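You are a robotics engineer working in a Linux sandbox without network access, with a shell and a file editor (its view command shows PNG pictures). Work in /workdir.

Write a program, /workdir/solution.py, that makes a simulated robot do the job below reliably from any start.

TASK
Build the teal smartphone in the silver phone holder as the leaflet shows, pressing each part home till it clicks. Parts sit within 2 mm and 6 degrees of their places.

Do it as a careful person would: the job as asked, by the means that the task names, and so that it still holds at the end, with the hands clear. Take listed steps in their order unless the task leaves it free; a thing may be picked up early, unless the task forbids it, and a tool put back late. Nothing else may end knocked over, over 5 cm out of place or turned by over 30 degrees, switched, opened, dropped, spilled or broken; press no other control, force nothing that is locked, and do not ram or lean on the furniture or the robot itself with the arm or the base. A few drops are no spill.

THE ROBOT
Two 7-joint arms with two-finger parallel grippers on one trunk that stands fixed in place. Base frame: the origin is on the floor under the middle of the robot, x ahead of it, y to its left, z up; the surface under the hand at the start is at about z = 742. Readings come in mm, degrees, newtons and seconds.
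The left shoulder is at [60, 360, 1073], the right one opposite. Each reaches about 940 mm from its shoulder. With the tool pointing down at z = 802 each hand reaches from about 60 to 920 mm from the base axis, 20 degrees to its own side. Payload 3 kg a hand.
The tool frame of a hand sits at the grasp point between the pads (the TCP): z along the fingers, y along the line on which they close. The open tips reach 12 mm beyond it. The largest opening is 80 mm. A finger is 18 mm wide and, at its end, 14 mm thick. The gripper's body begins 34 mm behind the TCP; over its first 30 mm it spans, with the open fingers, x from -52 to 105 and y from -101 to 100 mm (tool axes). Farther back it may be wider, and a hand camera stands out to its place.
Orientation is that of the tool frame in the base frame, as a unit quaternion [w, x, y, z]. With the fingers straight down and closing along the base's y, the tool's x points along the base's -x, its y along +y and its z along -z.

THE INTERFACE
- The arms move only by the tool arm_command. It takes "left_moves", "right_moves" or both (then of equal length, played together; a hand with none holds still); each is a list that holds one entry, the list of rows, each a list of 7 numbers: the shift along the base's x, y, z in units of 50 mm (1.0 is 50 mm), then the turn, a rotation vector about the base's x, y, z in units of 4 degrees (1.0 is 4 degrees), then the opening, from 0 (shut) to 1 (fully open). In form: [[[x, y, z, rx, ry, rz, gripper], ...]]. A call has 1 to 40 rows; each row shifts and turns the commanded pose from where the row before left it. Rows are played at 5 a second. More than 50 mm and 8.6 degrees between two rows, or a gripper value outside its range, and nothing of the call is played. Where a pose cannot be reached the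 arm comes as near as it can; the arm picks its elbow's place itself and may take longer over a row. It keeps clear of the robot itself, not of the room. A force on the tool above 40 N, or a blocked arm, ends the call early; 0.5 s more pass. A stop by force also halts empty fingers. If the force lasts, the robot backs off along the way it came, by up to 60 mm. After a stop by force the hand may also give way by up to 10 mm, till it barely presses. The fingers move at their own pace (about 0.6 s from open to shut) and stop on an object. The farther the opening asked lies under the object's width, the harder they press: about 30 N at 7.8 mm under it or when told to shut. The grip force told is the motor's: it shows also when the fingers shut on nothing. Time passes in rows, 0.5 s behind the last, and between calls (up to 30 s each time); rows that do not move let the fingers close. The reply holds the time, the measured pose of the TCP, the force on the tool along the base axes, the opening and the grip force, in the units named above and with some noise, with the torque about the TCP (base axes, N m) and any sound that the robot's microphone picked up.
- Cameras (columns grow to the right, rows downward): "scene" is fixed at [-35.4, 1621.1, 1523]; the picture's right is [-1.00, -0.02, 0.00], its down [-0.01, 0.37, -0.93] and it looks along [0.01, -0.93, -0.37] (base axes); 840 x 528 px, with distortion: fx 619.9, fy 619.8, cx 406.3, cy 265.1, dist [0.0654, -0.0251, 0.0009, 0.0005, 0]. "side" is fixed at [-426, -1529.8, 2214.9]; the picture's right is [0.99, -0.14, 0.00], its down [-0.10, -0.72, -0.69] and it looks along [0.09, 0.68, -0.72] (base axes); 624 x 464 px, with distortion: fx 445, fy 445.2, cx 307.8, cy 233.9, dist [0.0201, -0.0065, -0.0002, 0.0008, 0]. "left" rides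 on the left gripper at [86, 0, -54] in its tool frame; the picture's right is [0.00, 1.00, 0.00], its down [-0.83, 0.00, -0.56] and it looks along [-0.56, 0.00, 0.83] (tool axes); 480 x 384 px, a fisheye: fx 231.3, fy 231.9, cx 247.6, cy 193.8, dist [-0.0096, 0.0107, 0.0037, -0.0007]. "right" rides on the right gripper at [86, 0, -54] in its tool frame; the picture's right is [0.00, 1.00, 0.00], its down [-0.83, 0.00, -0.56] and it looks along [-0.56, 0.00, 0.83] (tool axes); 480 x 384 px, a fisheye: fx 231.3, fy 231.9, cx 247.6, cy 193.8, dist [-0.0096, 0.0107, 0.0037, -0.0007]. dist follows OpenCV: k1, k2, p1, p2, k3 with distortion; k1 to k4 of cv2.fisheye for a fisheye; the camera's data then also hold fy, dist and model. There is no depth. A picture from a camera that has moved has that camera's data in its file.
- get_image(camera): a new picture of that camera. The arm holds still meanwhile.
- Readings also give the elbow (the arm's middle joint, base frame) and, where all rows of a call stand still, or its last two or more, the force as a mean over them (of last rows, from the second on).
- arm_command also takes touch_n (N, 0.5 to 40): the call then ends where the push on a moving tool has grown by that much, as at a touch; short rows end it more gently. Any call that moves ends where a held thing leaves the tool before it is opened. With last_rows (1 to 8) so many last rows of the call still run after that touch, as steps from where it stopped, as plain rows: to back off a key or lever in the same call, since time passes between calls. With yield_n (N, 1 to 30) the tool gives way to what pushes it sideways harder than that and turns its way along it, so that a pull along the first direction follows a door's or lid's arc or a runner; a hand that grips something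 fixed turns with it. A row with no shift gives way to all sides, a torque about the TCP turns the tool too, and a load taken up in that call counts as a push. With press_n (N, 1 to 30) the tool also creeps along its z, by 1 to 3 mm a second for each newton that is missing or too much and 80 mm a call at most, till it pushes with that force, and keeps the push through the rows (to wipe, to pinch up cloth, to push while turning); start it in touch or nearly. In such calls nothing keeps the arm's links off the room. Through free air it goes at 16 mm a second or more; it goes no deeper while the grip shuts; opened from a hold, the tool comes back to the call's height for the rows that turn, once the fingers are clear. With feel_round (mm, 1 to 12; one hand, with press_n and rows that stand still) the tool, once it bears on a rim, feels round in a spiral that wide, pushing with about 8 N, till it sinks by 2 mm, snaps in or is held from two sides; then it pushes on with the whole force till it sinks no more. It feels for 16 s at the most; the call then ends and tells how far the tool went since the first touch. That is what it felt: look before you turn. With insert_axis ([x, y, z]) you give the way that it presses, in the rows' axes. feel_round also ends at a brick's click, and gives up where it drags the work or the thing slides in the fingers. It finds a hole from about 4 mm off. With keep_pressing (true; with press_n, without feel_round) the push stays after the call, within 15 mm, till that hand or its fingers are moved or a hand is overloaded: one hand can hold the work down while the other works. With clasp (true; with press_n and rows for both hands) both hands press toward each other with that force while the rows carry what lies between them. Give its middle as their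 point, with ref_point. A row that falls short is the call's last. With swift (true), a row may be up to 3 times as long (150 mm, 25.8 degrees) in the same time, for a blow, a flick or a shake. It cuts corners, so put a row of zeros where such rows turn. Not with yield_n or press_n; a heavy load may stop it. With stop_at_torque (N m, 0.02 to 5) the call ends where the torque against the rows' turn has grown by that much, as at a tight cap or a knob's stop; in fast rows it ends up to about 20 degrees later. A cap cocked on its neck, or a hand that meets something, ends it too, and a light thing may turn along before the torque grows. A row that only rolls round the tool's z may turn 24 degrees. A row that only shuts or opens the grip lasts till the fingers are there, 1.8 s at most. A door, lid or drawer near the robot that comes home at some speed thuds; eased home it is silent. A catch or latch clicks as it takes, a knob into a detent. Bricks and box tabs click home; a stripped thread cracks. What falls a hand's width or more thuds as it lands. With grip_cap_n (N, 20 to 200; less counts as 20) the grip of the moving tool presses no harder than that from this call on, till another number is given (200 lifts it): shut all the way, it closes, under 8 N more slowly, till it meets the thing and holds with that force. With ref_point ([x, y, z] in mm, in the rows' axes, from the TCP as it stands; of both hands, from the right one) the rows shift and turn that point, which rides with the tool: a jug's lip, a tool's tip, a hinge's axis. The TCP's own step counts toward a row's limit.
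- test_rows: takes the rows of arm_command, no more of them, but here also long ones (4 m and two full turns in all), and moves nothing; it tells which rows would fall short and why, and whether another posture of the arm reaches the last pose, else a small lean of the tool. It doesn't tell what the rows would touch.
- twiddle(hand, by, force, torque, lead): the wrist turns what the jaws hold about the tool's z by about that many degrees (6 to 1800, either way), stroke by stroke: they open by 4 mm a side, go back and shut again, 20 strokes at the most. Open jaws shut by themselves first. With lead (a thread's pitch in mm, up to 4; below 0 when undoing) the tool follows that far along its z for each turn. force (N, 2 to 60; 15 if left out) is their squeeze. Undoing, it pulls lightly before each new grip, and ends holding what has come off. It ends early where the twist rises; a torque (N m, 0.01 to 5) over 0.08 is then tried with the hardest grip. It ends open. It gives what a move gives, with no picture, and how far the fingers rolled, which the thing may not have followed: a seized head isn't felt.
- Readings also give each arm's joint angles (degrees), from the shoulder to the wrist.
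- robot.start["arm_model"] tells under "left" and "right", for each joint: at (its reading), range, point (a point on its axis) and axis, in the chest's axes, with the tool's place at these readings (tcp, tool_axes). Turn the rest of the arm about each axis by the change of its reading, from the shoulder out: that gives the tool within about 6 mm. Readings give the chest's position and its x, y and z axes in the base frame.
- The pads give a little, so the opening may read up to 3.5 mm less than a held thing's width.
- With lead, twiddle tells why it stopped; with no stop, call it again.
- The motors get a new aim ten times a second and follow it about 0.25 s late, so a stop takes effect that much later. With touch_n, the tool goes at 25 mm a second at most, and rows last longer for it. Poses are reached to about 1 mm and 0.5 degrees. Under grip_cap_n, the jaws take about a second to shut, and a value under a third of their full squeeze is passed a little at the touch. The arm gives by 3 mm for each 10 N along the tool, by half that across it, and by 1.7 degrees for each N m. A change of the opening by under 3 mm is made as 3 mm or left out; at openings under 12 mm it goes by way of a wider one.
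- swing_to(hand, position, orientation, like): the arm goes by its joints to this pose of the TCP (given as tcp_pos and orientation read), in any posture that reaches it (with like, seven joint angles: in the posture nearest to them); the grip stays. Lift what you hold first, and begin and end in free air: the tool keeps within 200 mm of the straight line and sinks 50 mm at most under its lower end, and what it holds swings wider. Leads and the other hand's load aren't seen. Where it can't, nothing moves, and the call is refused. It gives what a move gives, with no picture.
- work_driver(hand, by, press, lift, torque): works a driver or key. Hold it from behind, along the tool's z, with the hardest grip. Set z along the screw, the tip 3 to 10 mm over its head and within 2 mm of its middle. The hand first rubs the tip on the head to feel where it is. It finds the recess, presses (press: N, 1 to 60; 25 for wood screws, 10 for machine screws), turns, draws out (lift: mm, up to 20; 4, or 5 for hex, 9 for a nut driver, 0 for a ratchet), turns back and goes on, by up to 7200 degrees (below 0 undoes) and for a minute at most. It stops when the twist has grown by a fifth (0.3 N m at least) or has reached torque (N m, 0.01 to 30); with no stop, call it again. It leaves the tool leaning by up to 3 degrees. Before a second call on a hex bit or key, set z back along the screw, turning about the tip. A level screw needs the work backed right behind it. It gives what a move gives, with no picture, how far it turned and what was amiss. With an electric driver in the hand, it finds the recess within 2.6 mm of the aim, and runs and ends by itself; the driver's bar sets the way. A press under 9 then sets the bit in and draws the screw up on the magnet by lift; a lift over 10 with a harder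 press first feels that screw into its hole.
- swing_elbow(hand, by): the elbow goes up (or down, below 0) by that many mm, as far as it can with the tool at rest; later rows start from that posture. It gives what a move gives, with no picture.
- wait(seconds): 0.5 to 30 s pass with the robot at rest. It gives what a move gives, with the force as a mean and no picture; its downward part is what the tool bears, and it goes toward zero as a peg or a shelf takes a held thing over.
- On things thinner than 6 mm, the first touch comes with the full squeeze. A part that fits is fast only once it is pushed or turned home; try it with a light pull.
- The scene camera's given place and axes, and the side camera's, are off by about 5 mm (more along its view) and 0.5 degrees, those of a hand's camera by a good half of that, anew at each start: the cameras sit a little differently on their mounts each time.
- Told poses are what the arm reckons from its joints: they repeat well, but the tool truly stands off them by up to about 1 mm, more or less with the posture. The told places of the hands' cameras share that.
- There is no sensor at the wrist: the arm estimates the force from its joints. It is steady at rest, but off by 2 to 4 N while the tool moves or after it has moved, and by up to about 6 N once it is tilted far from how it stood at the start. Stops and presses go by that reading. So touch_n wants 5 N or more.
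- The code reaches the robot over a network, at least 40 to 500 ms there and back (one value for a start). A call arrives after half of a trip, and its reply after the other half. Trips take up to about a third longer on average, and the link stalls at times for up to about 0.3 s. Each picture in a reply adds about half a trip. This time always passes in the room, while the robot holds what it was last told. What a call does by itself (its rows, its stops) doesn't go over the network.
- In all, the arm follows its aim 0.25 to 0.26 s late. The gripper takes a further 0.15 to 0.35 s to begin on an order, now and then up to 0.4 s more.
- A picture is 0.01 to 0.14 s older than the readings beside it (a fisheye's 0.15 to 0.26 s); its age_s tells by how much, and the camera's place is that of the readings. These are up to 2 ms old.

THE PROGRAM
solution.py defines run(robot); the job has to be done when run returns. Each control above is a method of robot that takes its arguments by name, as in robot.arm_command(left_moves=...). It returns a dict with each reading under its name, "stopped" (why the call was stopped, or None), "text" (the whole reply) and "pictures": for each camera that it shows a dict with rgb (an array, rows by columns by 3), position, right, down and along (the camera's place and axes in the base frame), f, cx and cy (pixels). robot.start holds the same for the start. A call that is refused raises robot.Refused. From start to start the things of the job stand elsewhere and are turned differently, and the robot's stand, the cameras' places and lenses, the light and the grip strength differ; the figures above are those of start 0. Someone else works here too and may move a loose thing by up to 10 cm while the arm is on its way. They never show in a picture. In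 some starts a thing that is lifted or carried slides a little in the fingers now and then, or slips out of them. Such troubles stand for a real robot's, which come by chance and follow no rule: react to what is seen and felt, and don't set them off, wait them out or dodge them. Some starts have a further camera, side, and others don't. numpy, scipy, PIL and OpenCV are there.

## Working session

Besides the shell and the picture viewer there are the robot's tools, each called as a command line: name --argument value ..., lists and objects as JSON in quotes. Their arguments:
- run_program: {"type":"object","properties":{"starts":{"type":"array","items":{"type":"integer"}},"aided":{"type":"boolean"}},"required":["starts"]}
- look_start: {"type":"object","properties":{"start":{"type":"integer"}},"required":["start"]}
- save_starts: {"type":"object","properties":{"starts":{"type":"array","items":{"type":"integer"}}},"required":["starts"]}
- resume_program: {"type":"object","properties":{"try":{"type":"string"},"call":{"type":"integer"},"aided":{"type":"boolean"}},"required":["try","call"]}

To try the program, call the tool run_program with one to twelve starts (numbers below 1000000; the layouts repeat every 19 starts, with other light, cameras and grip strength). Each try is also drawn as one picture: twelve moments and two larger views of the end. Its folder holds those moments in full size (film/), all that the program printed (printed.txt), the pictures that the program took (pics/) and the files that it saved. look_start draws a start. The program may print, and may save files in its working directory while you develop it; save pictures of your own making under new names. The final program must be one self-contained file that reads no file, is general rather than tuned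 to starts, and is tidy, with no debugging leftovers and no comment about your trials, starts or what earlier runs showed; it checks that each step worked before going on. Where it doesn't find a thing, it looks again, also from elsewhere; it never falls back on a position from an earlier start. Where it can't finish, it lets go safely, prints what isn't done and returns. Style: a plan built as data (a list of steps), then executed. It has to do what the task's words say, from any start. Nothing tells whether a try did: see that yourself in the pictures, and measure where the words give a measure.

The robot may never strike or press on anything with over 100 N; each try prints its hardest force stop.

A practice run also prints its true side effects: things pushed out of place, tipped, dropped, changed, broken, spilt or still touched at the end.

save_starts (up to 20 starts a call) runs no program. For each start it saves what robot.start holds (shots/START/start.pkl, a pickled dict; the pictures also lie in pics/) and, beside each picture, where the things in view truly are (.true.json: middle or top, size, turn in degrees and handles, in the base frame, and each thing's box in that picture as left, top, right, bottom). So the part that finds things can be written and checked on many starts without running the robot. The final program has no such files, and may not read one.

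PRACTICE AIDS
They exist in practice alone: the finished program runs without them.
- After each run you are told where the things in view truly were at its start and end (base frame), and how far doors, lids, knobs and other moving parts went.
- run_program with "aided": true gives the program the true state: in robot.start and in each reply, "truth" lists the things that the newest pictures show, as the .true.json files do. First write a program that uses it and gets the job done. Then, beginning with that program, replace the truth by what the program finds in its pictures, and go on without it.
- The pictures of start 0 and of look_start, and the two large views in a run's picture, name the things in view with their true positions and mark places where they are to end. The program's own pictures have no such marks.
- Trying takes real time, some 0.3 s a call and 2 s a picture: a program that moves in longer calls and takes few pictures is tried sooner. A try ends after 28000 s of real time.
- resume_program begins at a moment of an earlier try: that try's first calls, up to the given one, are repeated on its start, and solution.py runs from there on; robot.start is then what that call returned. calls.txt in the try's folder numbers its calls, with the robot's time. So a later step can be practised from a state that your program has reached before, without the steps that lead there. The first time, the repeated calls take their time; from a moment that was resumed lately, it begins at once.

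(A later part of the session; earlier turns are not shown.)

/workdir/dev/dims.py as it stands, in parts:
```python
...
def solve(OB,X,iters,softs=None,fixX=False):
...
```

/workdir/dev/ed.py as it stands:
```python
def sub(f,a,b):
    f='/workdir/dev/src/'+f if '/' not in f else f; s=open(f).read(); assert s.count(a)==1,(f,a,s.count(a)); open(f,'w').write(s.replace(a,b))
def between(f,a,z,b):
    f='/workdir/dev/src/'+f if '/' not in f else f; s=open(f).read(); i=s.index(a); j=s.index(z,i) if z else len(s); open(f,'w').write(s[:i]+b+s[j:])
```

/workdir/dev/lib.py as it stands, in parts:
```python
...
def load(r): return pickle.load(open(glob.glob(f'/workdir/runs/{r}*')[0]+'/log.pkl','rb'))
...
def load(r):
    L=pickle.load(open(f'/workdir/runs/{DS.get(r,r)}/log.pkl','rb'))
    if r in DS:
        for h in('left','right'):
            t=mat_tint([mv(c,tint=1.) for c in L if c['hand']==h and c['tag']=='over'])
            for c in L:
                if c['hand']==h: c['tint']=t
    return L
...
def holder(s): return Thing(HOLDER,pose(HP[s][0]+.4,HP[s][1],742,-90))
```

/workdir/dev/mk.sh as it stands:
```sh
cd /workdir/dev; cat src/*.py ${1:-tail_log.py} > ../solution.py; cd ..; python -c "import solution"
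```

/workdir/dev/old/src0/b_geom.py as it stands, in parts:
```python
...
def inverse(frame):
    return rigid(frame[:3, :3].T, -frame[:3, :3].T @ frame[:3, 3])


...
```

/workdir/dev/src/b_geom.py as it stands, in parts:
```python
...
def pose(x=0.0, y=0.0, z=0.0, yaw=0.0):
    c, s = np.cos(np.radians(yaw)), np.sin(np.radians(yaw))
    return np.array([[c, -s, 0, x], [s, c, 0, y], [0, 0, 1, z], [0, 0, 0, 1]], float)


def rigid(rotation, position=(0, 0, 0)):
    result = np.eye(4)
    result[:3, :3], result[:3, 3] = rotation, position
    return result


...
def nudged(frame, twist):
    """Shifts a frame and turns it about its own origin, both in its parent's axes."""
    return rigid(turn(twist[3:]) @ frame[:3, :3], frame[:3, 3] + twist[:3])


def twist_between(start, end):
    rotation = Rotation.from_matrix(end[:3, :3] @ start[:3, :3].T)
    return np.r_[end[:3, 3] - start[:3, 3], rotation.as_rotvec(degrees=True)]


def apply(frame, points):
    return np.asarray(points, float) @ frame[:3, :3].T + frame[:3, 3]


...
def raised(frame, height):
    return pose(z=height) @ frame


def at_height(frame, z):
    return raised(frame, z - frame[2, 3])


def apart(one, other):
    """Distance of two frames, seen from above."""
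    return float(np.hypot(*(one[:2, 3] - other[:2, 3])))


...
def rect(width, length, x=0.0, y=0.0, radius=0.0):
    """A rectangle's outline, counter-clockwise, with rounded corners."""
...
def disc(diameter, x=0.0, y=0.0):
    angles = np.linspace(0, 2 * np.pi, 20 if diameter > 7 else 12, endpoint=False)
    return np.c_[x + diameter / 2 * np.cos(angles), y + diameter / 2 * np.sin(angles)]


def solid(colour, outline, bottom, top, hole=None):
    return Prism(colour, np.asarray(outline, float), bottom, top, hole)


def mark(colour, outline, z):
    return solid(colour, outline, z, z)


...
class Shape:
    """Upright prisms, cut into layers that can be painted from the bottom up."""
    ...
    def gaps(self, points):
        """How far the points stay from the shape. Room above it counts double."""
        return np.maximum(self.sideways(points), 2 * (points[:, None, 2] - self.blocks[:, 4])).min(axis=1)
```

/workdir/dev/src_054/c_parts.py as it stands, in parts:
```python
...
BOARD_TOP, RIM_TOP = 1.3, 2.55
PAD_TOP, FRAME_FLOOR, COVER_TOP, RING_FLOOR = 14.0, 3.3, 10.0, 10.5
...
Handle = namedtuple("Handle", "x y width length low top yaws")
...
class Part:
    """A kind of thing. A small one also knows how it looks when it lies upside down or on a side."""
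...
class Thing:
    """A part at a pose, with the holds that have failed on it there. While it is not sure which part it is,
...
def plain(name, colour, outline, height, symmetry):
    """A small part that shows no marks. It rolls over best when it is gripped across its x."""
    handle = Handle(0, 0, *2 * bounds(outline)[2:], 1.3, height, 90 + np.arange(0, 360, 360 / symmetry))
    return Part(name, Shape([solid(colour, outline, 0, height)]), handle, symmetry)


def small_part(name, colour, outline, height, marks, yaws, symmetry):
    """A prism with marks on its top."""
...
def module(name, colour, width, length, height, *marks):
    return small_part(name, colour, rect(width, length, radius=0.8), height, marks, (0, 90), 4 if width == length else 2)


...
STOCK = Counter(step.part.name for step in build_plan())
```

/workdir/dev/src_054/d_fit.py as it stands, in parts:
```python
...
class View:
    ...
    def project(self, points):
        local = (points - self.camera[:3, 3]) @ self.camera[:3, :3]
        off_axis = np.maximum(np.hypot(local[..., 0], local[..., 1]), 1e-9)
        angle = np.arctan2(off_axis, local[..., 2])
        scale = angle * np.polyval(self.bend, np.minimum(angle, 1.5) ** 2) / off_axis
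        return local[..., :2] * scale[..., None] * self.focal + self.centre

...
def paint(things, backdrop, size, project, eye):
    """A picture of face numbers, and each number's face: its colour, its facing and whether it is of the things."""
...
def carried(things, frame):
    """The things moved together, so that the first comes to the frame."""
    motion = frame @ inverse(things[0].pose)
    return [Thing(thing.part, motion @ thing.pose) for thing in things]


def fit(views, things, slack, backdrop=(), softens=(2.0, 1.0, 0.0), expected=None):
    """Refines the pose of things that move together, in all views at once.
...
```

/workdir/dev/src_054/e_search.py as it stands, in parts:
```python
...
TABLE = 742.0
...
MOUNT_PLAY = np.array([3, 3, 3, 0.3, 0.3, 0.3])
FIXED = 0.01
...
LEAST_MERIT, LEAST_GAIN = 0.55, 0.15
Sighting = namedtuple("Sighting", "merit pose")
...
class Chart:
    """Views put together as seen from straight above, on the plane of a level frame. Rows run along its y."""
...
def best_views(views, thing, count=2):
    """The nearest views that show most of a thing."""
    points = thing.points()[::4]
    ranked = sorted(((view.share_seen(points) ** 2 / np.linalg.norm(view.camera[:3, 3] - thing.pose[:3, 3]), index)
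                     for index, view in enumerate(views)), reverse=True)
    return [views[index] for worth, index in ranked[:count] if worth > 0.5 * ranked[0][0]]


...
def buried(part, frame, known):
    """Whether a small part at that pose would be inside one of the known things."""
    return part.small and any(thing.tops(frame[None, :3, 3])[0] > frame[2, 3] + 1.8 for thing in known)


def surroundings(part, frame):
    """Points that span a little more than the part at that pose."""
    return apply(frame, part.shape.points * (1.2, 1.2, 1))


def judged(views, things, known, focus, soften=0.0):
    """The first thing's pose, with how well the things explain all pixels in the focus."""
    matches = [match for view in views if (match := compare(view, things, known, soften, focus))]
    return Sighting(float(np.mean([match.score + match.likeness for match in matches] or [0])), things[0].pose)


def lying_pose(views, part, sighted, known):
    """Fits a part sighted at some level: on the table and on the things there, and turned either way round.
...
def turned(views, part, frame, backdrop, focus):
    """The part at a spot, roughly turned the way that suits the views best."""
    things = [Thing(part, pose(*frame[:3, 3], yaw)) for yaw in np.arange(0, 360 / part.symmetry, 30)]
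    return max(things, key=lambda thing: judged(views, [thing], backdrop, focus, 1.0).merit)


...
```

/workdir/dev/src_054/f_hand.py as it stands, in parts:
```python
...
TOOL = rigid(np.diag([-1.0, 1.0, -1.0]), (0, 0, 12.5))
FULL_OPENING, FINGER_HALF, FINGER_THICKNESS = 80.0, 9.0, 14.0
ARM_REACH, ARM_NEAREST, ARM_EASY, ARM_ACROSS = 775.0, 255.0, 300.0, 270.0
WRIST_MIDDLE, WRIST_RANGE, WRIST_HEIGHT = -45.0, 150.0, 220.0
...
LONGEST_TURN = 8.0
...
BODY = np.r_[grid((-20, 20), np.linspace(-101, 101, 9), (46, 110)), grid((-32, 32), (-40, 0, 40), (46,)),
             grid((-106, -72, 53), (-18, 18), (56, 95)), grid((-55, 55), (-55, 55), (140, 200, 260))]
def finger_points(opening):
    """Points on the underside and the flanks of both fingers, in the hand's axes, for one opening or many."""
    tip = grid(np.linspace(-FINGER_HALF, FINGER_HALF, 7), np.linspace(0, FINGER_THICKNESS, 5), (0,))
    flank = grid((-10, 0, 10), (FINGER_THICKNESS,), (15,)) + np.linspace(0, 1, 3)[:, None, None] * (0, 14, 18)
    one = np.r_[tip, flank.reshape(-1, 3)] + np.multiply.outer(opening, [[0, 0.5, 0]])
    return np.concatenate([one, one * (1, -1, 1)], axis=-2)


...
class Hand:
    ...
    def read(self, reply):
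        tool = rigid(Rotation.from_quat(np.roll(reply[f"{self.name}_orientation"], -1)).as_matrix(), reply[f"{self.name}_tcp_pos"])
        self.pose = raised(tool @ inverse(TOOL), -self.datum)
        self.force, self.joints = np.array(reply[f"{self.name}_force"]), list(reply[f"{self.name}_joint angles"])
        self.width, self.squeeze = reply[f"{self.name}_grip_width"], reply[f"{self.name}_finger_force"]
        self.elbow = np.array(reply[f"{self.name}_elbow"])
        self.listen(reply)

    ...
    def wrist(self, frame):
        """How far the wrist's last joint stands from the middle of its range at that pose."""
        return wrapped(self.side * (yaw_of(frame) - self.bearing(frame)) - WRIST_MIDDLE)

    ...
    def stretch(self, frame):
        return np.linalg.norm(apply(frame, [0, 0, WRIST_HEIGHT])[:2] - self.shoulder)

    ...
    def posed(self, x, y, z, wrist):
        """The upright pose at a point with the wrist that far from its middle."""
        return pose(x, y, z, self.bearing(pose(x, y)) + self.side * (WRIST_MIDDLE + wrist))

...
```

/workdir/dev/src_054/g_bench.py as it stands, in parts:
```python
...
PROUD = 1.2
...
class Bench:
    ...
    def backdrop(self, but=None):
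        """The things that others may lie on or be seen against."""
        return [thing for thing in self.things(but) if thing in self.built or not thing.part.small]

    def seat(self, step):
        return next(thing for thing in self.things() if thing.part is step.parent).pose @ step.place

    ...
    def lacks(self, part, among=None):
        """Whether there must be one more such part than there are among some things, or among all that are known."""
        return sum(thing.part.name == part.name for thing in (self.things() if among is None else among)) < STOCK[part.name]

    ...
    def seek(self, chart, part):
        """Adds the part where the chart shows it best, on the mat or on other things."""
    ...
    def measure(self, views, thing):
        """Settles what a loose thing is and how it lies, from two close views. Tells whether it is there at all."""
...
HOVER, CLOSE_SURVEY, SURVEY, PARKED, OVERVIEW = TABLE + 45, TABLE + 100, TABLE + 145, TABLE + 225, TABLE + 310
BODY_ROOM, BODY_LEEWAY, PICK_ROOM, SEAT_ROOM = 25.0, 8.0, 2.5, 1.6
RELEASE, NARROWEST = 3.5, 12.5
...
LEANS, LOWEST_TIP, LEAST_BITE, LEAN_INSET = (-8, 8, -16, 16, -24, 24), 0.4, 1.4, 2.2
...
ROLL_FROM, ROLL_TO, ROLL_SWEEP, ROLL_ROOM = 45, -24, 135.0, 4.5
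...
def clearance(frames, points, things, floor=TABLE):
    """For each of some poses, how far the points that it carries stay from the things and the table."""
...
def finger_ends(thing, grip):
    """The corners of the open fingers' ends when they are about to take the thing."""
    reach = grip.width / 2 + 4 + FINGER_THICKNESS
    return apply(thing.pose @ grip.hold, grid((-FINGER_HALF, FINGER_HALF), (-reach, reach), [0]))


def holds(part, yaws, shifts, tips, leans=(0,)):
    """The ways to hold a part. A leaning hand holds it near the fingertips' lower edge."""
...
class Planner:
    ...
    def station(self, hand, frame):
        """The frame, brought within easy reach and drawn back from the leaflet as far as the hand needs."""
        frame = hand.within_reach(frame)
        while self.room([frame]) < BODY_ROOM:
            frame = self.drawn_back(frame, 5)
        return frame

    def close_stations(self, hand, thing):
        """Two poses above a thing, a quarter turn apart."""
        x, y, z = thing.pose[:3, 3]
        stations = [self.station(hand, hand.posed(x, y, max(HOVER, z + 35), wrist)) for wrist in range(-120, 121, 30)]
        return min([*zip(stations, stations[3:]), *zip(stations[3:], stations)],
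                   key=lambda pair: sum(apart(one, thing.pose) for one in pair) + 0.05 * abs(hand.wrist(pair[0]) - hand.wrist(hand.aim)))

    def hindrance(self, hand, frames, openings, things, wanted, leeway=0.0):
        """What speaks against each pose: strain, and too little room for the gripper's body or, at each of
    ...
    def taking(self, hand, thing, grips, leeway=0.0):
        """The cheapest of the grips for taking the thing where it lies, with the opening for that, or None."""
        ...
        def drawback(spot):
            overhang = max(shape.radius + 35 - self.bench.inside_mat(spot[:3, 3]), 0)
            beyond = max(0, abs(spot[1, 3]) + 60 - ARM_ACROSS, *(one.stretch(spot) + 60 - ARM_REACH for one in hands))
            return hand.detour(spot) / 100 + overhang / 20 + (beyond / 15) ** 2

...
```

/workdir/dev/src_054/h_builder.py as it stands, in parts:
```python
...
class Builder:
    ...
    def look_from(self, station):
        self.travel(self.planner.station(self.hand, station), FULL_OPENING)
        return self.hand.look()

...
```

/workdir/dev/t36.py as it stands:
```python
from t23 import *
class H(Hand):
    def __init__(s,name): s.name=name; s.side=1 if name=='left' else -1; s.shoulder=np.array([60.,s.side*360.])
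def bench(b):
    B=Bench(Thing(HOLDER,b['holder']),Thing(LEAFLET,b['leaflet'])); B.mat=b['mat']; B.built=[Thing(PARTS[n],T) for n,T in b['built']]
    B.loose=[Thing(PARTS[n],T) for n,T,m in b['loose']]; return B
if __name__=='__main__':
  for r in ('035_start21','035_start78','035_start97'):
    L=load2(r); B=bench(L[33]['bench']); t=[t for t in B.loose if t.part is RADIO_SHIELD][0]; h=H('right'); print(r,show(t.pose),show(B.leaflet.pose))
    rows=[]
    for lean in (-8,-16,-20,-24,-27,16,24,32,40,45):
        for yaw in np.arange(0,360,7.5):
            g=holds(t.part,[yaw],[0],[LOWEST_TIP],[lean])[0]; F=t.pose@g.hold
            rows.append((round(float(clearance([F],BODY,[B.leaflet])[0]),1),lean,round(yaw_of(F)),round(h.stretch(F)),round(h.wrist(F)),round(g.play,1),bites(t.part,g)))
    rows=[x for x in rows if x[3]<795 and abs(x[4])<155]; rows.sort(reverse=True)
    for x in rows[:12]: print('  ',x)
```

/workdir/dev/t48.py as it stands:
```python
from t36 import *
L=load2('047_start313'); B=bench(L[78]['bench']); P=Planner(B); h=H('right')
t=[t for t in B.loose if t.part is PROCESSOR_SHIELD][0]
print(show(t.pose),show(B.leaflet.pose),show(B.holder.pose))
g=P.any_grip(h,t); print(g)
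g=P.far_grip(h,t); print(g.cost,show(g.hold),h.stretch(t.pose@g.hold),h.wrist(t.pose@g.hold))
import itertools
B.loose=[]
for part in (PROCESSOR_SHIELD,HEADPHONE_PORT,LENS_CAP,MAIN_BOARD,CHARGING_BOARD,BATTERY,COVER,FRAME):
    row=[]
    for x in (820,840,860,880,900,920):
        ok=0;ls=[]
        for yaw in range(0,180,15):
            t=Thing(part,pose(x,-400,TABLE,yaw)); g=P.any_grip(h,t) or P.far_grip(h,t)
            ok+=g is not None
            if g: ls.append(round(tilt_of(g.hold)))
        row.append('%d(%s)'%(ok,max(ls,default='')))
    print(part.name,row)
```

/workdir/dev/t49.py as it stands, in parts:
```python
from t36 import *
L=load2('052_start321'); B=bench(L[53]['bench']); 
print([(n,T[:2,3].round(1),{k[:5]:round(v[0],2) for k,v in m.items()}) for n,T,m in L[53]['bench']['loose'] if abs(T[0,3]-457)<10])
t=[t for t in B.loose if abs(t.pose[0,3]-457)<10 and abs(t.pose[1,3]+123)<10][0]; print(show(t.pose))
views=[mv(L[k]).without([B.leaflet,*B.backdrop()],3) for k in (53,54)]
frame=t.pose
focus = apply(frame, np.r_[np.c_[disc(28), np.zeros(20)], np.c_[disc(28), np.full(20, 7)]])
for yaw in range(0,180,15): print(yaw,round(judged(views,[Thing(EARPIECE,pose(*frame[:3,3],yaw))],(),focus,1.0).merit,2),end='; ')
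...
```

```bash
cd /workdir/dev; cat > e20.py <<'E'
from ed import *
import glob
def line(f,n,new,count=1):
    EDITS.append((glob.glob('/workdir/dev/src/%s_*.py'%f)[0],n,new,count))
EDITS=[]
line('c',71,'''    sides = [(width, length), (length, width)] if symmetry == 2 else [(width, length)]
    on_a_side = [plain(name, colour, rect(a, height), b, 2) for a, b in sides]
    handle = Handle(0, 0, width, length, 1.3, height, yaws)
    return Part(name, Shape(prisms), handle, symmetry, (upside_down, *on_a_side))''',2)
line('c',76,'''    symmetry = 4 if width == length else 2
    return small_part(name, colour, rect(width, length, radius=0.8), height, marks, (0, 90), symmetry)''')
line('c',84,'''    outside, inside = (rect(width + extra, length + extra, x, y) for extra in (2.5, 0.95))
    return solid(colour, outside, BOARD_TOP, RIM_TOP, inside)''')
line('c',92,'''    prisms = [solid("silver", rect(93.7, 179.2, radius=7.2), 1.3, 8.45),
              solid("rubber", rect(43.6, 111.2), 8.45, PAD_TOP),''')
line('c',108,'''            mark("foil", rect(44, 46, 0, -13.8, 2.5), FRAME_FLOOR),
            mark("copper", rect(30, 12, 0, 27.9, 1.5), FRAME_FLOOR)]''')
line('c',129,'''    solid("silver", rect(7.5, 12.4, 0, -4.4), BOARD_TOP, 5.4)]),
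    Handle(0, -4.4, 7.5, 12.4, 3.1, 5.4, (0, 90, 180, 270)))''')
line('c',142,'''MAIN_CAMERA = module("main camera", "plastic", 13, 13, 6.8,
                     ("steel", disc(9.6)), ("glass", disc(6.5)), ("lens", disc(3.2)))''')
line('d',126,'''    bins = cells * shown.sum() + (np.cumsum(shown) - 1)[canvas]
    counts = np.bincount(bins.ravel(), minlength=width * height * shown.sum())''')
line('d',132,'''    size = 2 * int(2.5 * sigma + 0.5) + 1
    return cv2.GaussianBlur(stack, (size, size), sigma).reshape(stack.shape) if sigma else stack''')
line('d',242,'''            normal, pull = sum(match.normal for match in matches), sum(match.pull for match in matches)
            step = np.linalg.solve(normal + prior, pull + prior @ twist_between(frame, expected))''',2)
line('e',42,'''        def project(points):
            return (points @ self.frame[:3, :2] / self.pixel + size / 2) * fine - 0.5

        fine, size = 3, 2 * int(part.shape.radius / self.pixel) + 11
        canvas, faces = paint([Thing(part, pose(yaw=yaw))], (), np.full(2, size * fine), project, np.array([0, 0, 1e6]))''',3)
line('e',72,'''        lines = (span, 1, 1), (1, span, 1)
        contrasts = [np.linalg.norm(tones - median_filter(tones, line), axis=2) for line in lines]''')
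line('e',99,'''    limits = (TABLE, None), (-0.7, 0.7), (-0.7, 0.7)
    z, along_x, along_y = linprog([1, 0, 0], -np.c_[np.ones(len(local)), local[:, :2]], -tops, bounds=limits).x''',2)
line('e',133,'''        softens = (1.5, 0.0) if part.small else (4.0, 2.0, 0.0)
        found = fit(views, [Thing(part, start)], (8, 8, z, tilt, tilt, 8), known, softens).pose
        if buried(part, found, known):
            return Sighting(-np.inf, start)
        return judged(views, [Thing(part, found)], known, focus)''',2)
line('e',158,'''            start = turned(views, part, frame, (), focus)
            found = fit(views, [start], (4, 4, FIXED, FIXED, FIXED, 20), softens=(1.5, 0.0))''')
line('e',178,'''    fits = [fit([view], [thing], (10, 10, FIXED, FIXED, FIXED, 8))
            for thing in things for view in best_views(views, thing)]
    sightings = [Sighting(found.score + found.likeness, found.pose) for found in fits]
    return max(sightings, key=merit_of, default=Sighting(0.0, None))''',2)
line('e',211,'''            strain = twist_between(np.eye(4), correction @ nudged(np.eye(4), x[:6])) / MOUNT_PLAY
            return np.concatenate([*misses, strain])''')
line('f',48,'''        rotation = Rotation.from_quat(np.roll(reply[f"{self.name}_orientation"], -1))
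        tool = rigid(rotation.as_matrix(), reply[f"{self.name}_tcp_pos"])''')
line('f',88,'''            growth = np.clip(stretch, ARM_EASY, ARM_REACH - 15) / stretch - 1
            frame = pose(*(frame[:2, 3] - self.shoulder) * growth) @ frame''')
line('f',100,'''        distance, angle = np.linalg.norm(rest[:3]), np.hypot(swing, np.linalg.norm(rest[3:]))
        count = int(max(distance / stride, angle / LONGEST_TURN)) + 1''')
line('f',105,'''        """Goes through the waypoints, with the new opening from so many rows late on.

        The arm gives a little, so the aim is kept apart from the measured pose; resync is the
        share of their difference that the next move makes up for.
        """''',2)
line('f',113,'''        rows = [[*map(float, twist_between(a @ TOOL, b @ TOOL) / units),
                 float((before if row < late else self.opening) / FULL_OPENING)]''')
line('f',176,'''        """Whether the arm is in a posture that hinders it, as with the upper arm or the forearm rolled far round."""''')
line('f',184,'''            self.read(self.robot.swing_to(hand=self.name, position=tool[:3, 3].tolist(),
                                          orientation=orientation.tolist(), like=self.easy_joints))''',2)
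line('g',57,'''        things = self.things() if among is None else among
        return sum(thing.part.name == part.name for thing in things) < STOCK[part.name]''')
line('g',87,'''            found = [(lying_pose(chart.views, look, sighting.pose, known), sighting)
                     for sighting in sightings[:4 if part.small else 2]]''')
line('g',100,'''        if around is None:
            chart = self.chart(views, TABLE + 3, 1.5)
        else:
            chart = Chart(views, pose(*around[:2, 3], TABLE + 3), 150, 150, 1.5)''')
line('g',111,'''        """Refits the holder with the phone in it, and then, if it shows, the phone, which has a little play there."""''')
line('g',114,'''        found = fit(views, group, (2, 2, FIXED, FIXED, FIXED, 1), softens=(1.5, 0.0))
        self.holder, *self.built = carried(group, found.pose)''')
line('g',116,'''            centred = raised(self.holder.pose, PAD_TOP)
            found = fit(views, self.built, (0.4, 0.4, FIXED, FIXED, FIXED, 0.3), [self.holder], (0.0,), centred)''')
line('g',129,'''        starts = [thing if look is part else turned(views, look, thing.pose, others, surroundings(part, thing.pose))
                  for look in looks]
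        starts += [Thing(start.part, start.pose @ pose(yaw=90))
                   for start in starts if part.small and start.part.symmetry == 2]''',2)
line('g',136,'''        least = max(LEAST_MERIT, judged(views, others, (), focus).merit + LEAST_GAIN)
        if merit < least or buried(part, thing.pose, others):''')
line('g',140,'''            self.loose = [one for one in self.loose
                          if one is thing or not one.part.small or apart(one.pose, thing.pose) > 5]''')
line('g',171,'''        near = np.maximum(np.hypot(local[:, 0], local[:, 1]) - shape.radius, local[:, 2] - shape.height) < BODY_ROOM''')
line('g',211,'''        hovering = [at_height(frame, max(frame[2, 3], HOVER)) for frame in frames]
        return clearance(hovering, BODY, [self.bench.leaflet]).min()''')
line('g',236,'''        def drawback(pair):
            swing = abs(hand.wrist(pair[0]) - hand.wrist(hand.aim))
            return sum(apart(one, thing.pose) for one in pair) + 0.05 * swing

        x, y, z = thing.pose[:3, 3]
        stations = [self.station(hand, hand.posed(x, y, max(HOVER, z + 35), wrist)) for wrist in range(-120, 121, 30)]
        return min([*zip(stations, stations[3:]), *zip(stations[3:], stations)], key=drawback)''',4)
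line('g',253,'''            return any(abs(grip.hold[:3, 1] @ hold[:3, 1]) > 0.98 and apart(grip.hold, hold) < 2
                       for hold in thing.fumbles)''')
line('g',259,'''        openings, things = np.maximum(widths + [[8], [4]], NARROWEST), self.bench.things(thing)
        costs = np.array([self.hindrance(hand, frames, (widths, opening), things, PICK_ROOM, leeway) + penalty
                          for penalty, opening in enumerate(openings)])
        possible = [grip._replace(cost=grip.cost + cost.min(), opening=opening[cost.argmin()])
                    for grip, cost, opening in zip(grips, costs.T, openings.T) if np.isfinite(cost.min())]
        return min(possible, key=cost_of, default=None)''',5)
line('g',273,'''            cost, landing = grip.cost + costs.min(), turns[costs.argmin()]
            grips += [grip._replace(cost=cost, hold=like @ grip.hold, landing=landing @ inverse(like))''')
line('g',292,'''            grips = holds(part, yaws, shifts, [LOWEST_TIP])
            overlaps = [max(-5, *map(self.bench.inside_mat, finger_ends(thing, grip))) for grip in grips]
            grips = [grip._replace(cost=grip.cost + weight * overlap) for grip, overlap in zip(grips, overlaps)]''',2)
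line('g',297,'''        """The best grip for a thing too far out for the upright hand, or None. A leaning hand reaches farther."""''')
line('g',306,'''        grips = [grip for grip in grips if abs(hand.wrist(thing.pose @ grip.hold) + WRIST_MIDDLE) < 95]
        return self.taking(hand, thing, grips)''')
line('g',312,'''        spots = [spot for spot in spots if hand.stretch(spot) < ARM_REACH - 20]
        spots = [spot for spot in spots if -hand.side * spot[1, 3] < ARM_ACROSS - 30]''')
line('g',319,'''        points = np.r_[apply(inverse(hand.grip.hold), hand.load.part.shape.points), finger_points(0)]
        height = ROLL_ROOM - apply(lean, points)[:, 2].min()''',2)
line('g',326,'''            if (min(map(self.bench.inside_mat, strip[::3])) > 15
                    and all(thing.gaps(strip).min() > 5 for thing in things)''')
line('g',343,'''        fingers = apply(hold, finger_points(hand.width + 20)[::3])
        footprint = np.r_[fingers, np.c_[disc(50), np.zeros(20)], shape.underside[::7]]''')
line('g',346,'''                 + self.hindrance(hand, landings @ hold, (hand.width + RELEASE,), things, PICK_ROOM)
                 + np.where(room > 4, 0, np.inf))''')
line('g',360,'''            options = [(0.1 * abs(x) + 0.07 * abs(y), *apply(pose(yaw=yaw), [x, y, 0])[:2], yaw)
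                       for x, y, yaw in shifts]
            opening = 0''')
line('g',363,'''        costs = self.hindrance(hand, [raised(frame, 0.2) for frame in frames], (opening,), things, SEAT_ROOM)
        costs += [option[0] for option in options]''')
line('h',131,'''        views = [self.look_from(station) for station in self.planner.close_stations(self.hand, thing)]
        return self.bench.measure(views, thing)''')
line('h',138,'''        if self.bench.lacks(part) and part.small:
            self.bench.seek(Chart(views, pose(*frame[:2, 3], TABLE + 20), 260, 260, 1.0), part)
        elif self.bench.lacks(part):
            self.bench.seek(self.bench.chart(views, TABLE + 9, 2.5), part)''',3)
line('h',255,'''            seat = raised(self.bench.seat(step), PROUD * step.snaps)
            return seat @ hand.grip.landing @ hand.grip.hold @ pose(y=-aside)''')
line('h',259,'''        backdrop = self.bench.backdrop(hand.load)
        seen = fit([before], [taken], (1.5, 1.5, FIXED, FIXED, FIXED, FIXED), backdrop, (1.0, 0.0)).pose''')
for f,n,new,count in sorted(EDITS,key=lambda e:(e[0],-e[1])):
    L=open(f).read().split('\n'); L[n-1:n-1+count]=new.split('\n'); open(f,'w').write('\n'.join(L))
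E
python e20.py; sh mk.sh /dev/null; awk 'length>120{print substr(FILENAME,5,1) FNR": "$0}' src/*.py; diff -U0 -r src_054 src | grep -E '^-' | grep -v '^---' | awk 'length<=121' 
```

```text
-            normal = sum(match.normal for match in matches)
-        canvas, faces = paint([Thing(part, pose(yaw=yaw))], (), np.full(2, size * fine),
-    slopes = (-0.7, 0.7)
-        """Goes through the waypoints, with the new opening from so many rows late on. The arm gives a little, so the
-                                          like=self.easy_joints))
-        return min([*zip(stations, stations[3:]), *zip(stations[3:], stations)],
-        openings = np.maximum(widths + [[8], [4]], NARROWEST)
-        return min((grip._replace(cost=grip.cost + cost.min(), opening=opening[cost.argmin()])
-                     for grip in holds(part, yaws, shifts, [LOWEST_TIP])]
-        height = ROLL_ROOM - lowest
-        if self.bench.lacks(part):
-            self.bench.seek(chart, part)
```

```bash
cd /workdir/dev; diff -U1 -r src_054 src | grep -v '^diff\|^---\|^+++\|^-' | cut -c1-125 | sed -n '1,400p' | grep -v '^@@' | awk '/def pattern|def close_stations|def taking|def seating|overlaps|def press_pose|options|lacks\(part\)/{c=9} c-->0' | head -90; python t48.py | head -8; python t49.py | tail -1 | cut -c140-260
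```

```text
     def move(self, *waypoints, opening=None, stride=40.0, still=0, late=0, resync=0.3, **options):
+        """Goes through the waypoints, with the new opening from so many rows late on.
+
+        The arm gives a little, so the aim is kept apart from the measured pose; resync is the
+        share of their difference that the next move makes up for.
+        """
         before, self.opening = self.opening, self.opening if opening is None else min(opening, FULL_OPENING)
         units = np.repeat([ROW_SHIFT, ROW_TURN], 3)
+        rows = [[*map(float, twist_between(a @ TOOL, b @ TOOL) / units),
+            overlaps = [max(-5, *map(self.bench.inside_mat, finger_ends(thing, grip))) for grip in grips]
+            grips = [grip._replace(cost=grip.cost + weight * overlap) for grip, overlap in zip(grips, overlaps)]
         return self.taking(hand, thing, [grip for grip in grips if bites(part, grip)], BODY_LEEWAY)
     def far_grip(self, hand, thing):
+        """The best grip for a thing too far out for the upright hand, or None. A leaning hand reaches farther."""
         part = thing.part
         grips = holds(thing.part, thing.part.handle.yaws, [-LEAN_INSET], [LOWEST_TIP], [ROLL_FROM])
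+        grips = [grip for grip in grips if abs(hand.wrist(thing.pose @ grip.hold) + WRIST_MIDDLE) < 95]
+        return self.taking(hand, thing, grips)
 
+            options = [(0.1 * abs(x) + 0.07 * abs(y), *apply(pose(yaw=yaw), [x, y, 0])[:2], yaw)
+                       for x, y, yaw in shifts]
+            opening = 0
         frames = [top @ pose(x, y, 0, yaw) for _, x, y, yaw in options]
         things = [Thing(step.part, raised(seat, -1)), *self.bench.things(thing)]
+        costs = self.hindrance(hand, [raised(frame, 0.2) for frame in frames], (opening,), things, SEAT_ROOM)
+        costs += [option[0] for option in options]
         if not np.isfinite(costs.min()):
         self.use(min(self.hands, key=effort))
+        views = [self.look_from(station) for station in self.planner.close_stations(self.hand, thing)]
+        return self.bench.measure(views, thing)
 
             self.bench.gather(views)
+        if self.bench.lacks(part) and part.small:
+            self.bench.seek(Chart(views, pose(*frame[:2, 3], TABLE + 20), 260, 260, 1.0), part)
+        elif self.bench.lacks(part):
+            self.bench.seek(self.bench.chart(views, TABLE + 9, 2.5), part)
 
         def target():
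+            seat = raised(self.bench.seat(step), PROUD * step.snaps)
+            return seat @ hand.grip.landing @ hand.grip.hold @ pose(y=-aside)
 
         before, taken = hand.look(), held()
+        backdrop = self.bench.backdrop(hand.load)
[ 876.88 -421.19  742.    155.19    0.  ] [848.71 -12.55 742.     2.07  58.  ] [679.37  21.43 742.   -89.89   0.05]
None
3.766208536195946 [ -6.26   0.     3.48 180.    20.  ] 754.9509338591489 65.37064322660925
processor shield ['12(0)', '12(12)', '12(12)', '12(20)', '12(28)', '10(36)']
headphone port ['12(0)', '12(12)', '12(12)', '12(20)', '12(28)', '10(36)']
lens cap ['12(0)', '12(12)', '12(12)', '12(20)', '12(20)', '12(28)']
main board ['12(0)', '12(8)', '12(20)', '12(28)', '12(36)', '9(44)']
charging board ['12(0)', '12(8)', '12(20)', '12(20)', '12(28)', '10(44)']
float64(1.76), [457.28, -121.64, -5.57]), 'radio ': (np.float64(-0.09), [456.74, -122.02, 89.05]), 'proces': (np.float64(
```

```bash
cd /workdir/dev; sh mk.sh /dev/null; rm -rf src_055; cp -r src src_055; grep -n -i -E 'trial|truth|debug|aided|open\(|pickle|practice|earlier' ../solution.py; grep -n '#' ../solution.py | grep -v -- '------' ; grep -n 'print' ../solution.py; wc ../solution.py; tail -c 300 ../solution.py
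```

```text
198:# Where a part is gripped and pressed: middle, size, the lowest and highest point for the fingertips,
199:# and the hand's yaws that close on it (0 closes along the part's y).
350:# A part goes to a place on its parent. With a brace, one fingertip holds the phone down at that
351:# point of the parent while the other presses: a press beyond the holder's pad would tip it.
1219:# The hold is the hand's pose in the part's axes, the width that of the part between the fingers, and the
1220:# play how much narrower it may get by turning between them. The landing is how it will be turned on its seat.
1465:    # Moving
1495:    # Getting to know the bench
1567:    # Finding a part
1618:    # Handling a part
341:READER = button("fingerprint reader", "white", 15, 3.7, ("brass", disc(12)), ("white", disc(11)))
1419:        footprint = np.r_[fingers, np.c_[disc(50), np.zeros(20)], shape.underside[::7]]
1420:        room = clearance(landings, footprint * (1, 1, 0), things, floor=0)
1786:                print(f"{step.part.name}: {setback}; trying again")
1808:            print(f"{setback}; trying again")
1823:        print(f"Giving up: {trouble}")
1824:    print("Not fitted: " + ", ".join(step.part.name for step in steps) if steps else "The phone is built.")
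 1824 10922 93629 ../solution.py
   builder.do(steps[0])
                steps.pop(0)
        finally:
            insist(builder.finish)
    except (DeadEnd, robot.Refused) as trouble:
        print(f"Giving up: {trouble}")
    print("Not fitted: " + ", ".join(step.part.name for step in steps) if steps else "The phone is built.")
```

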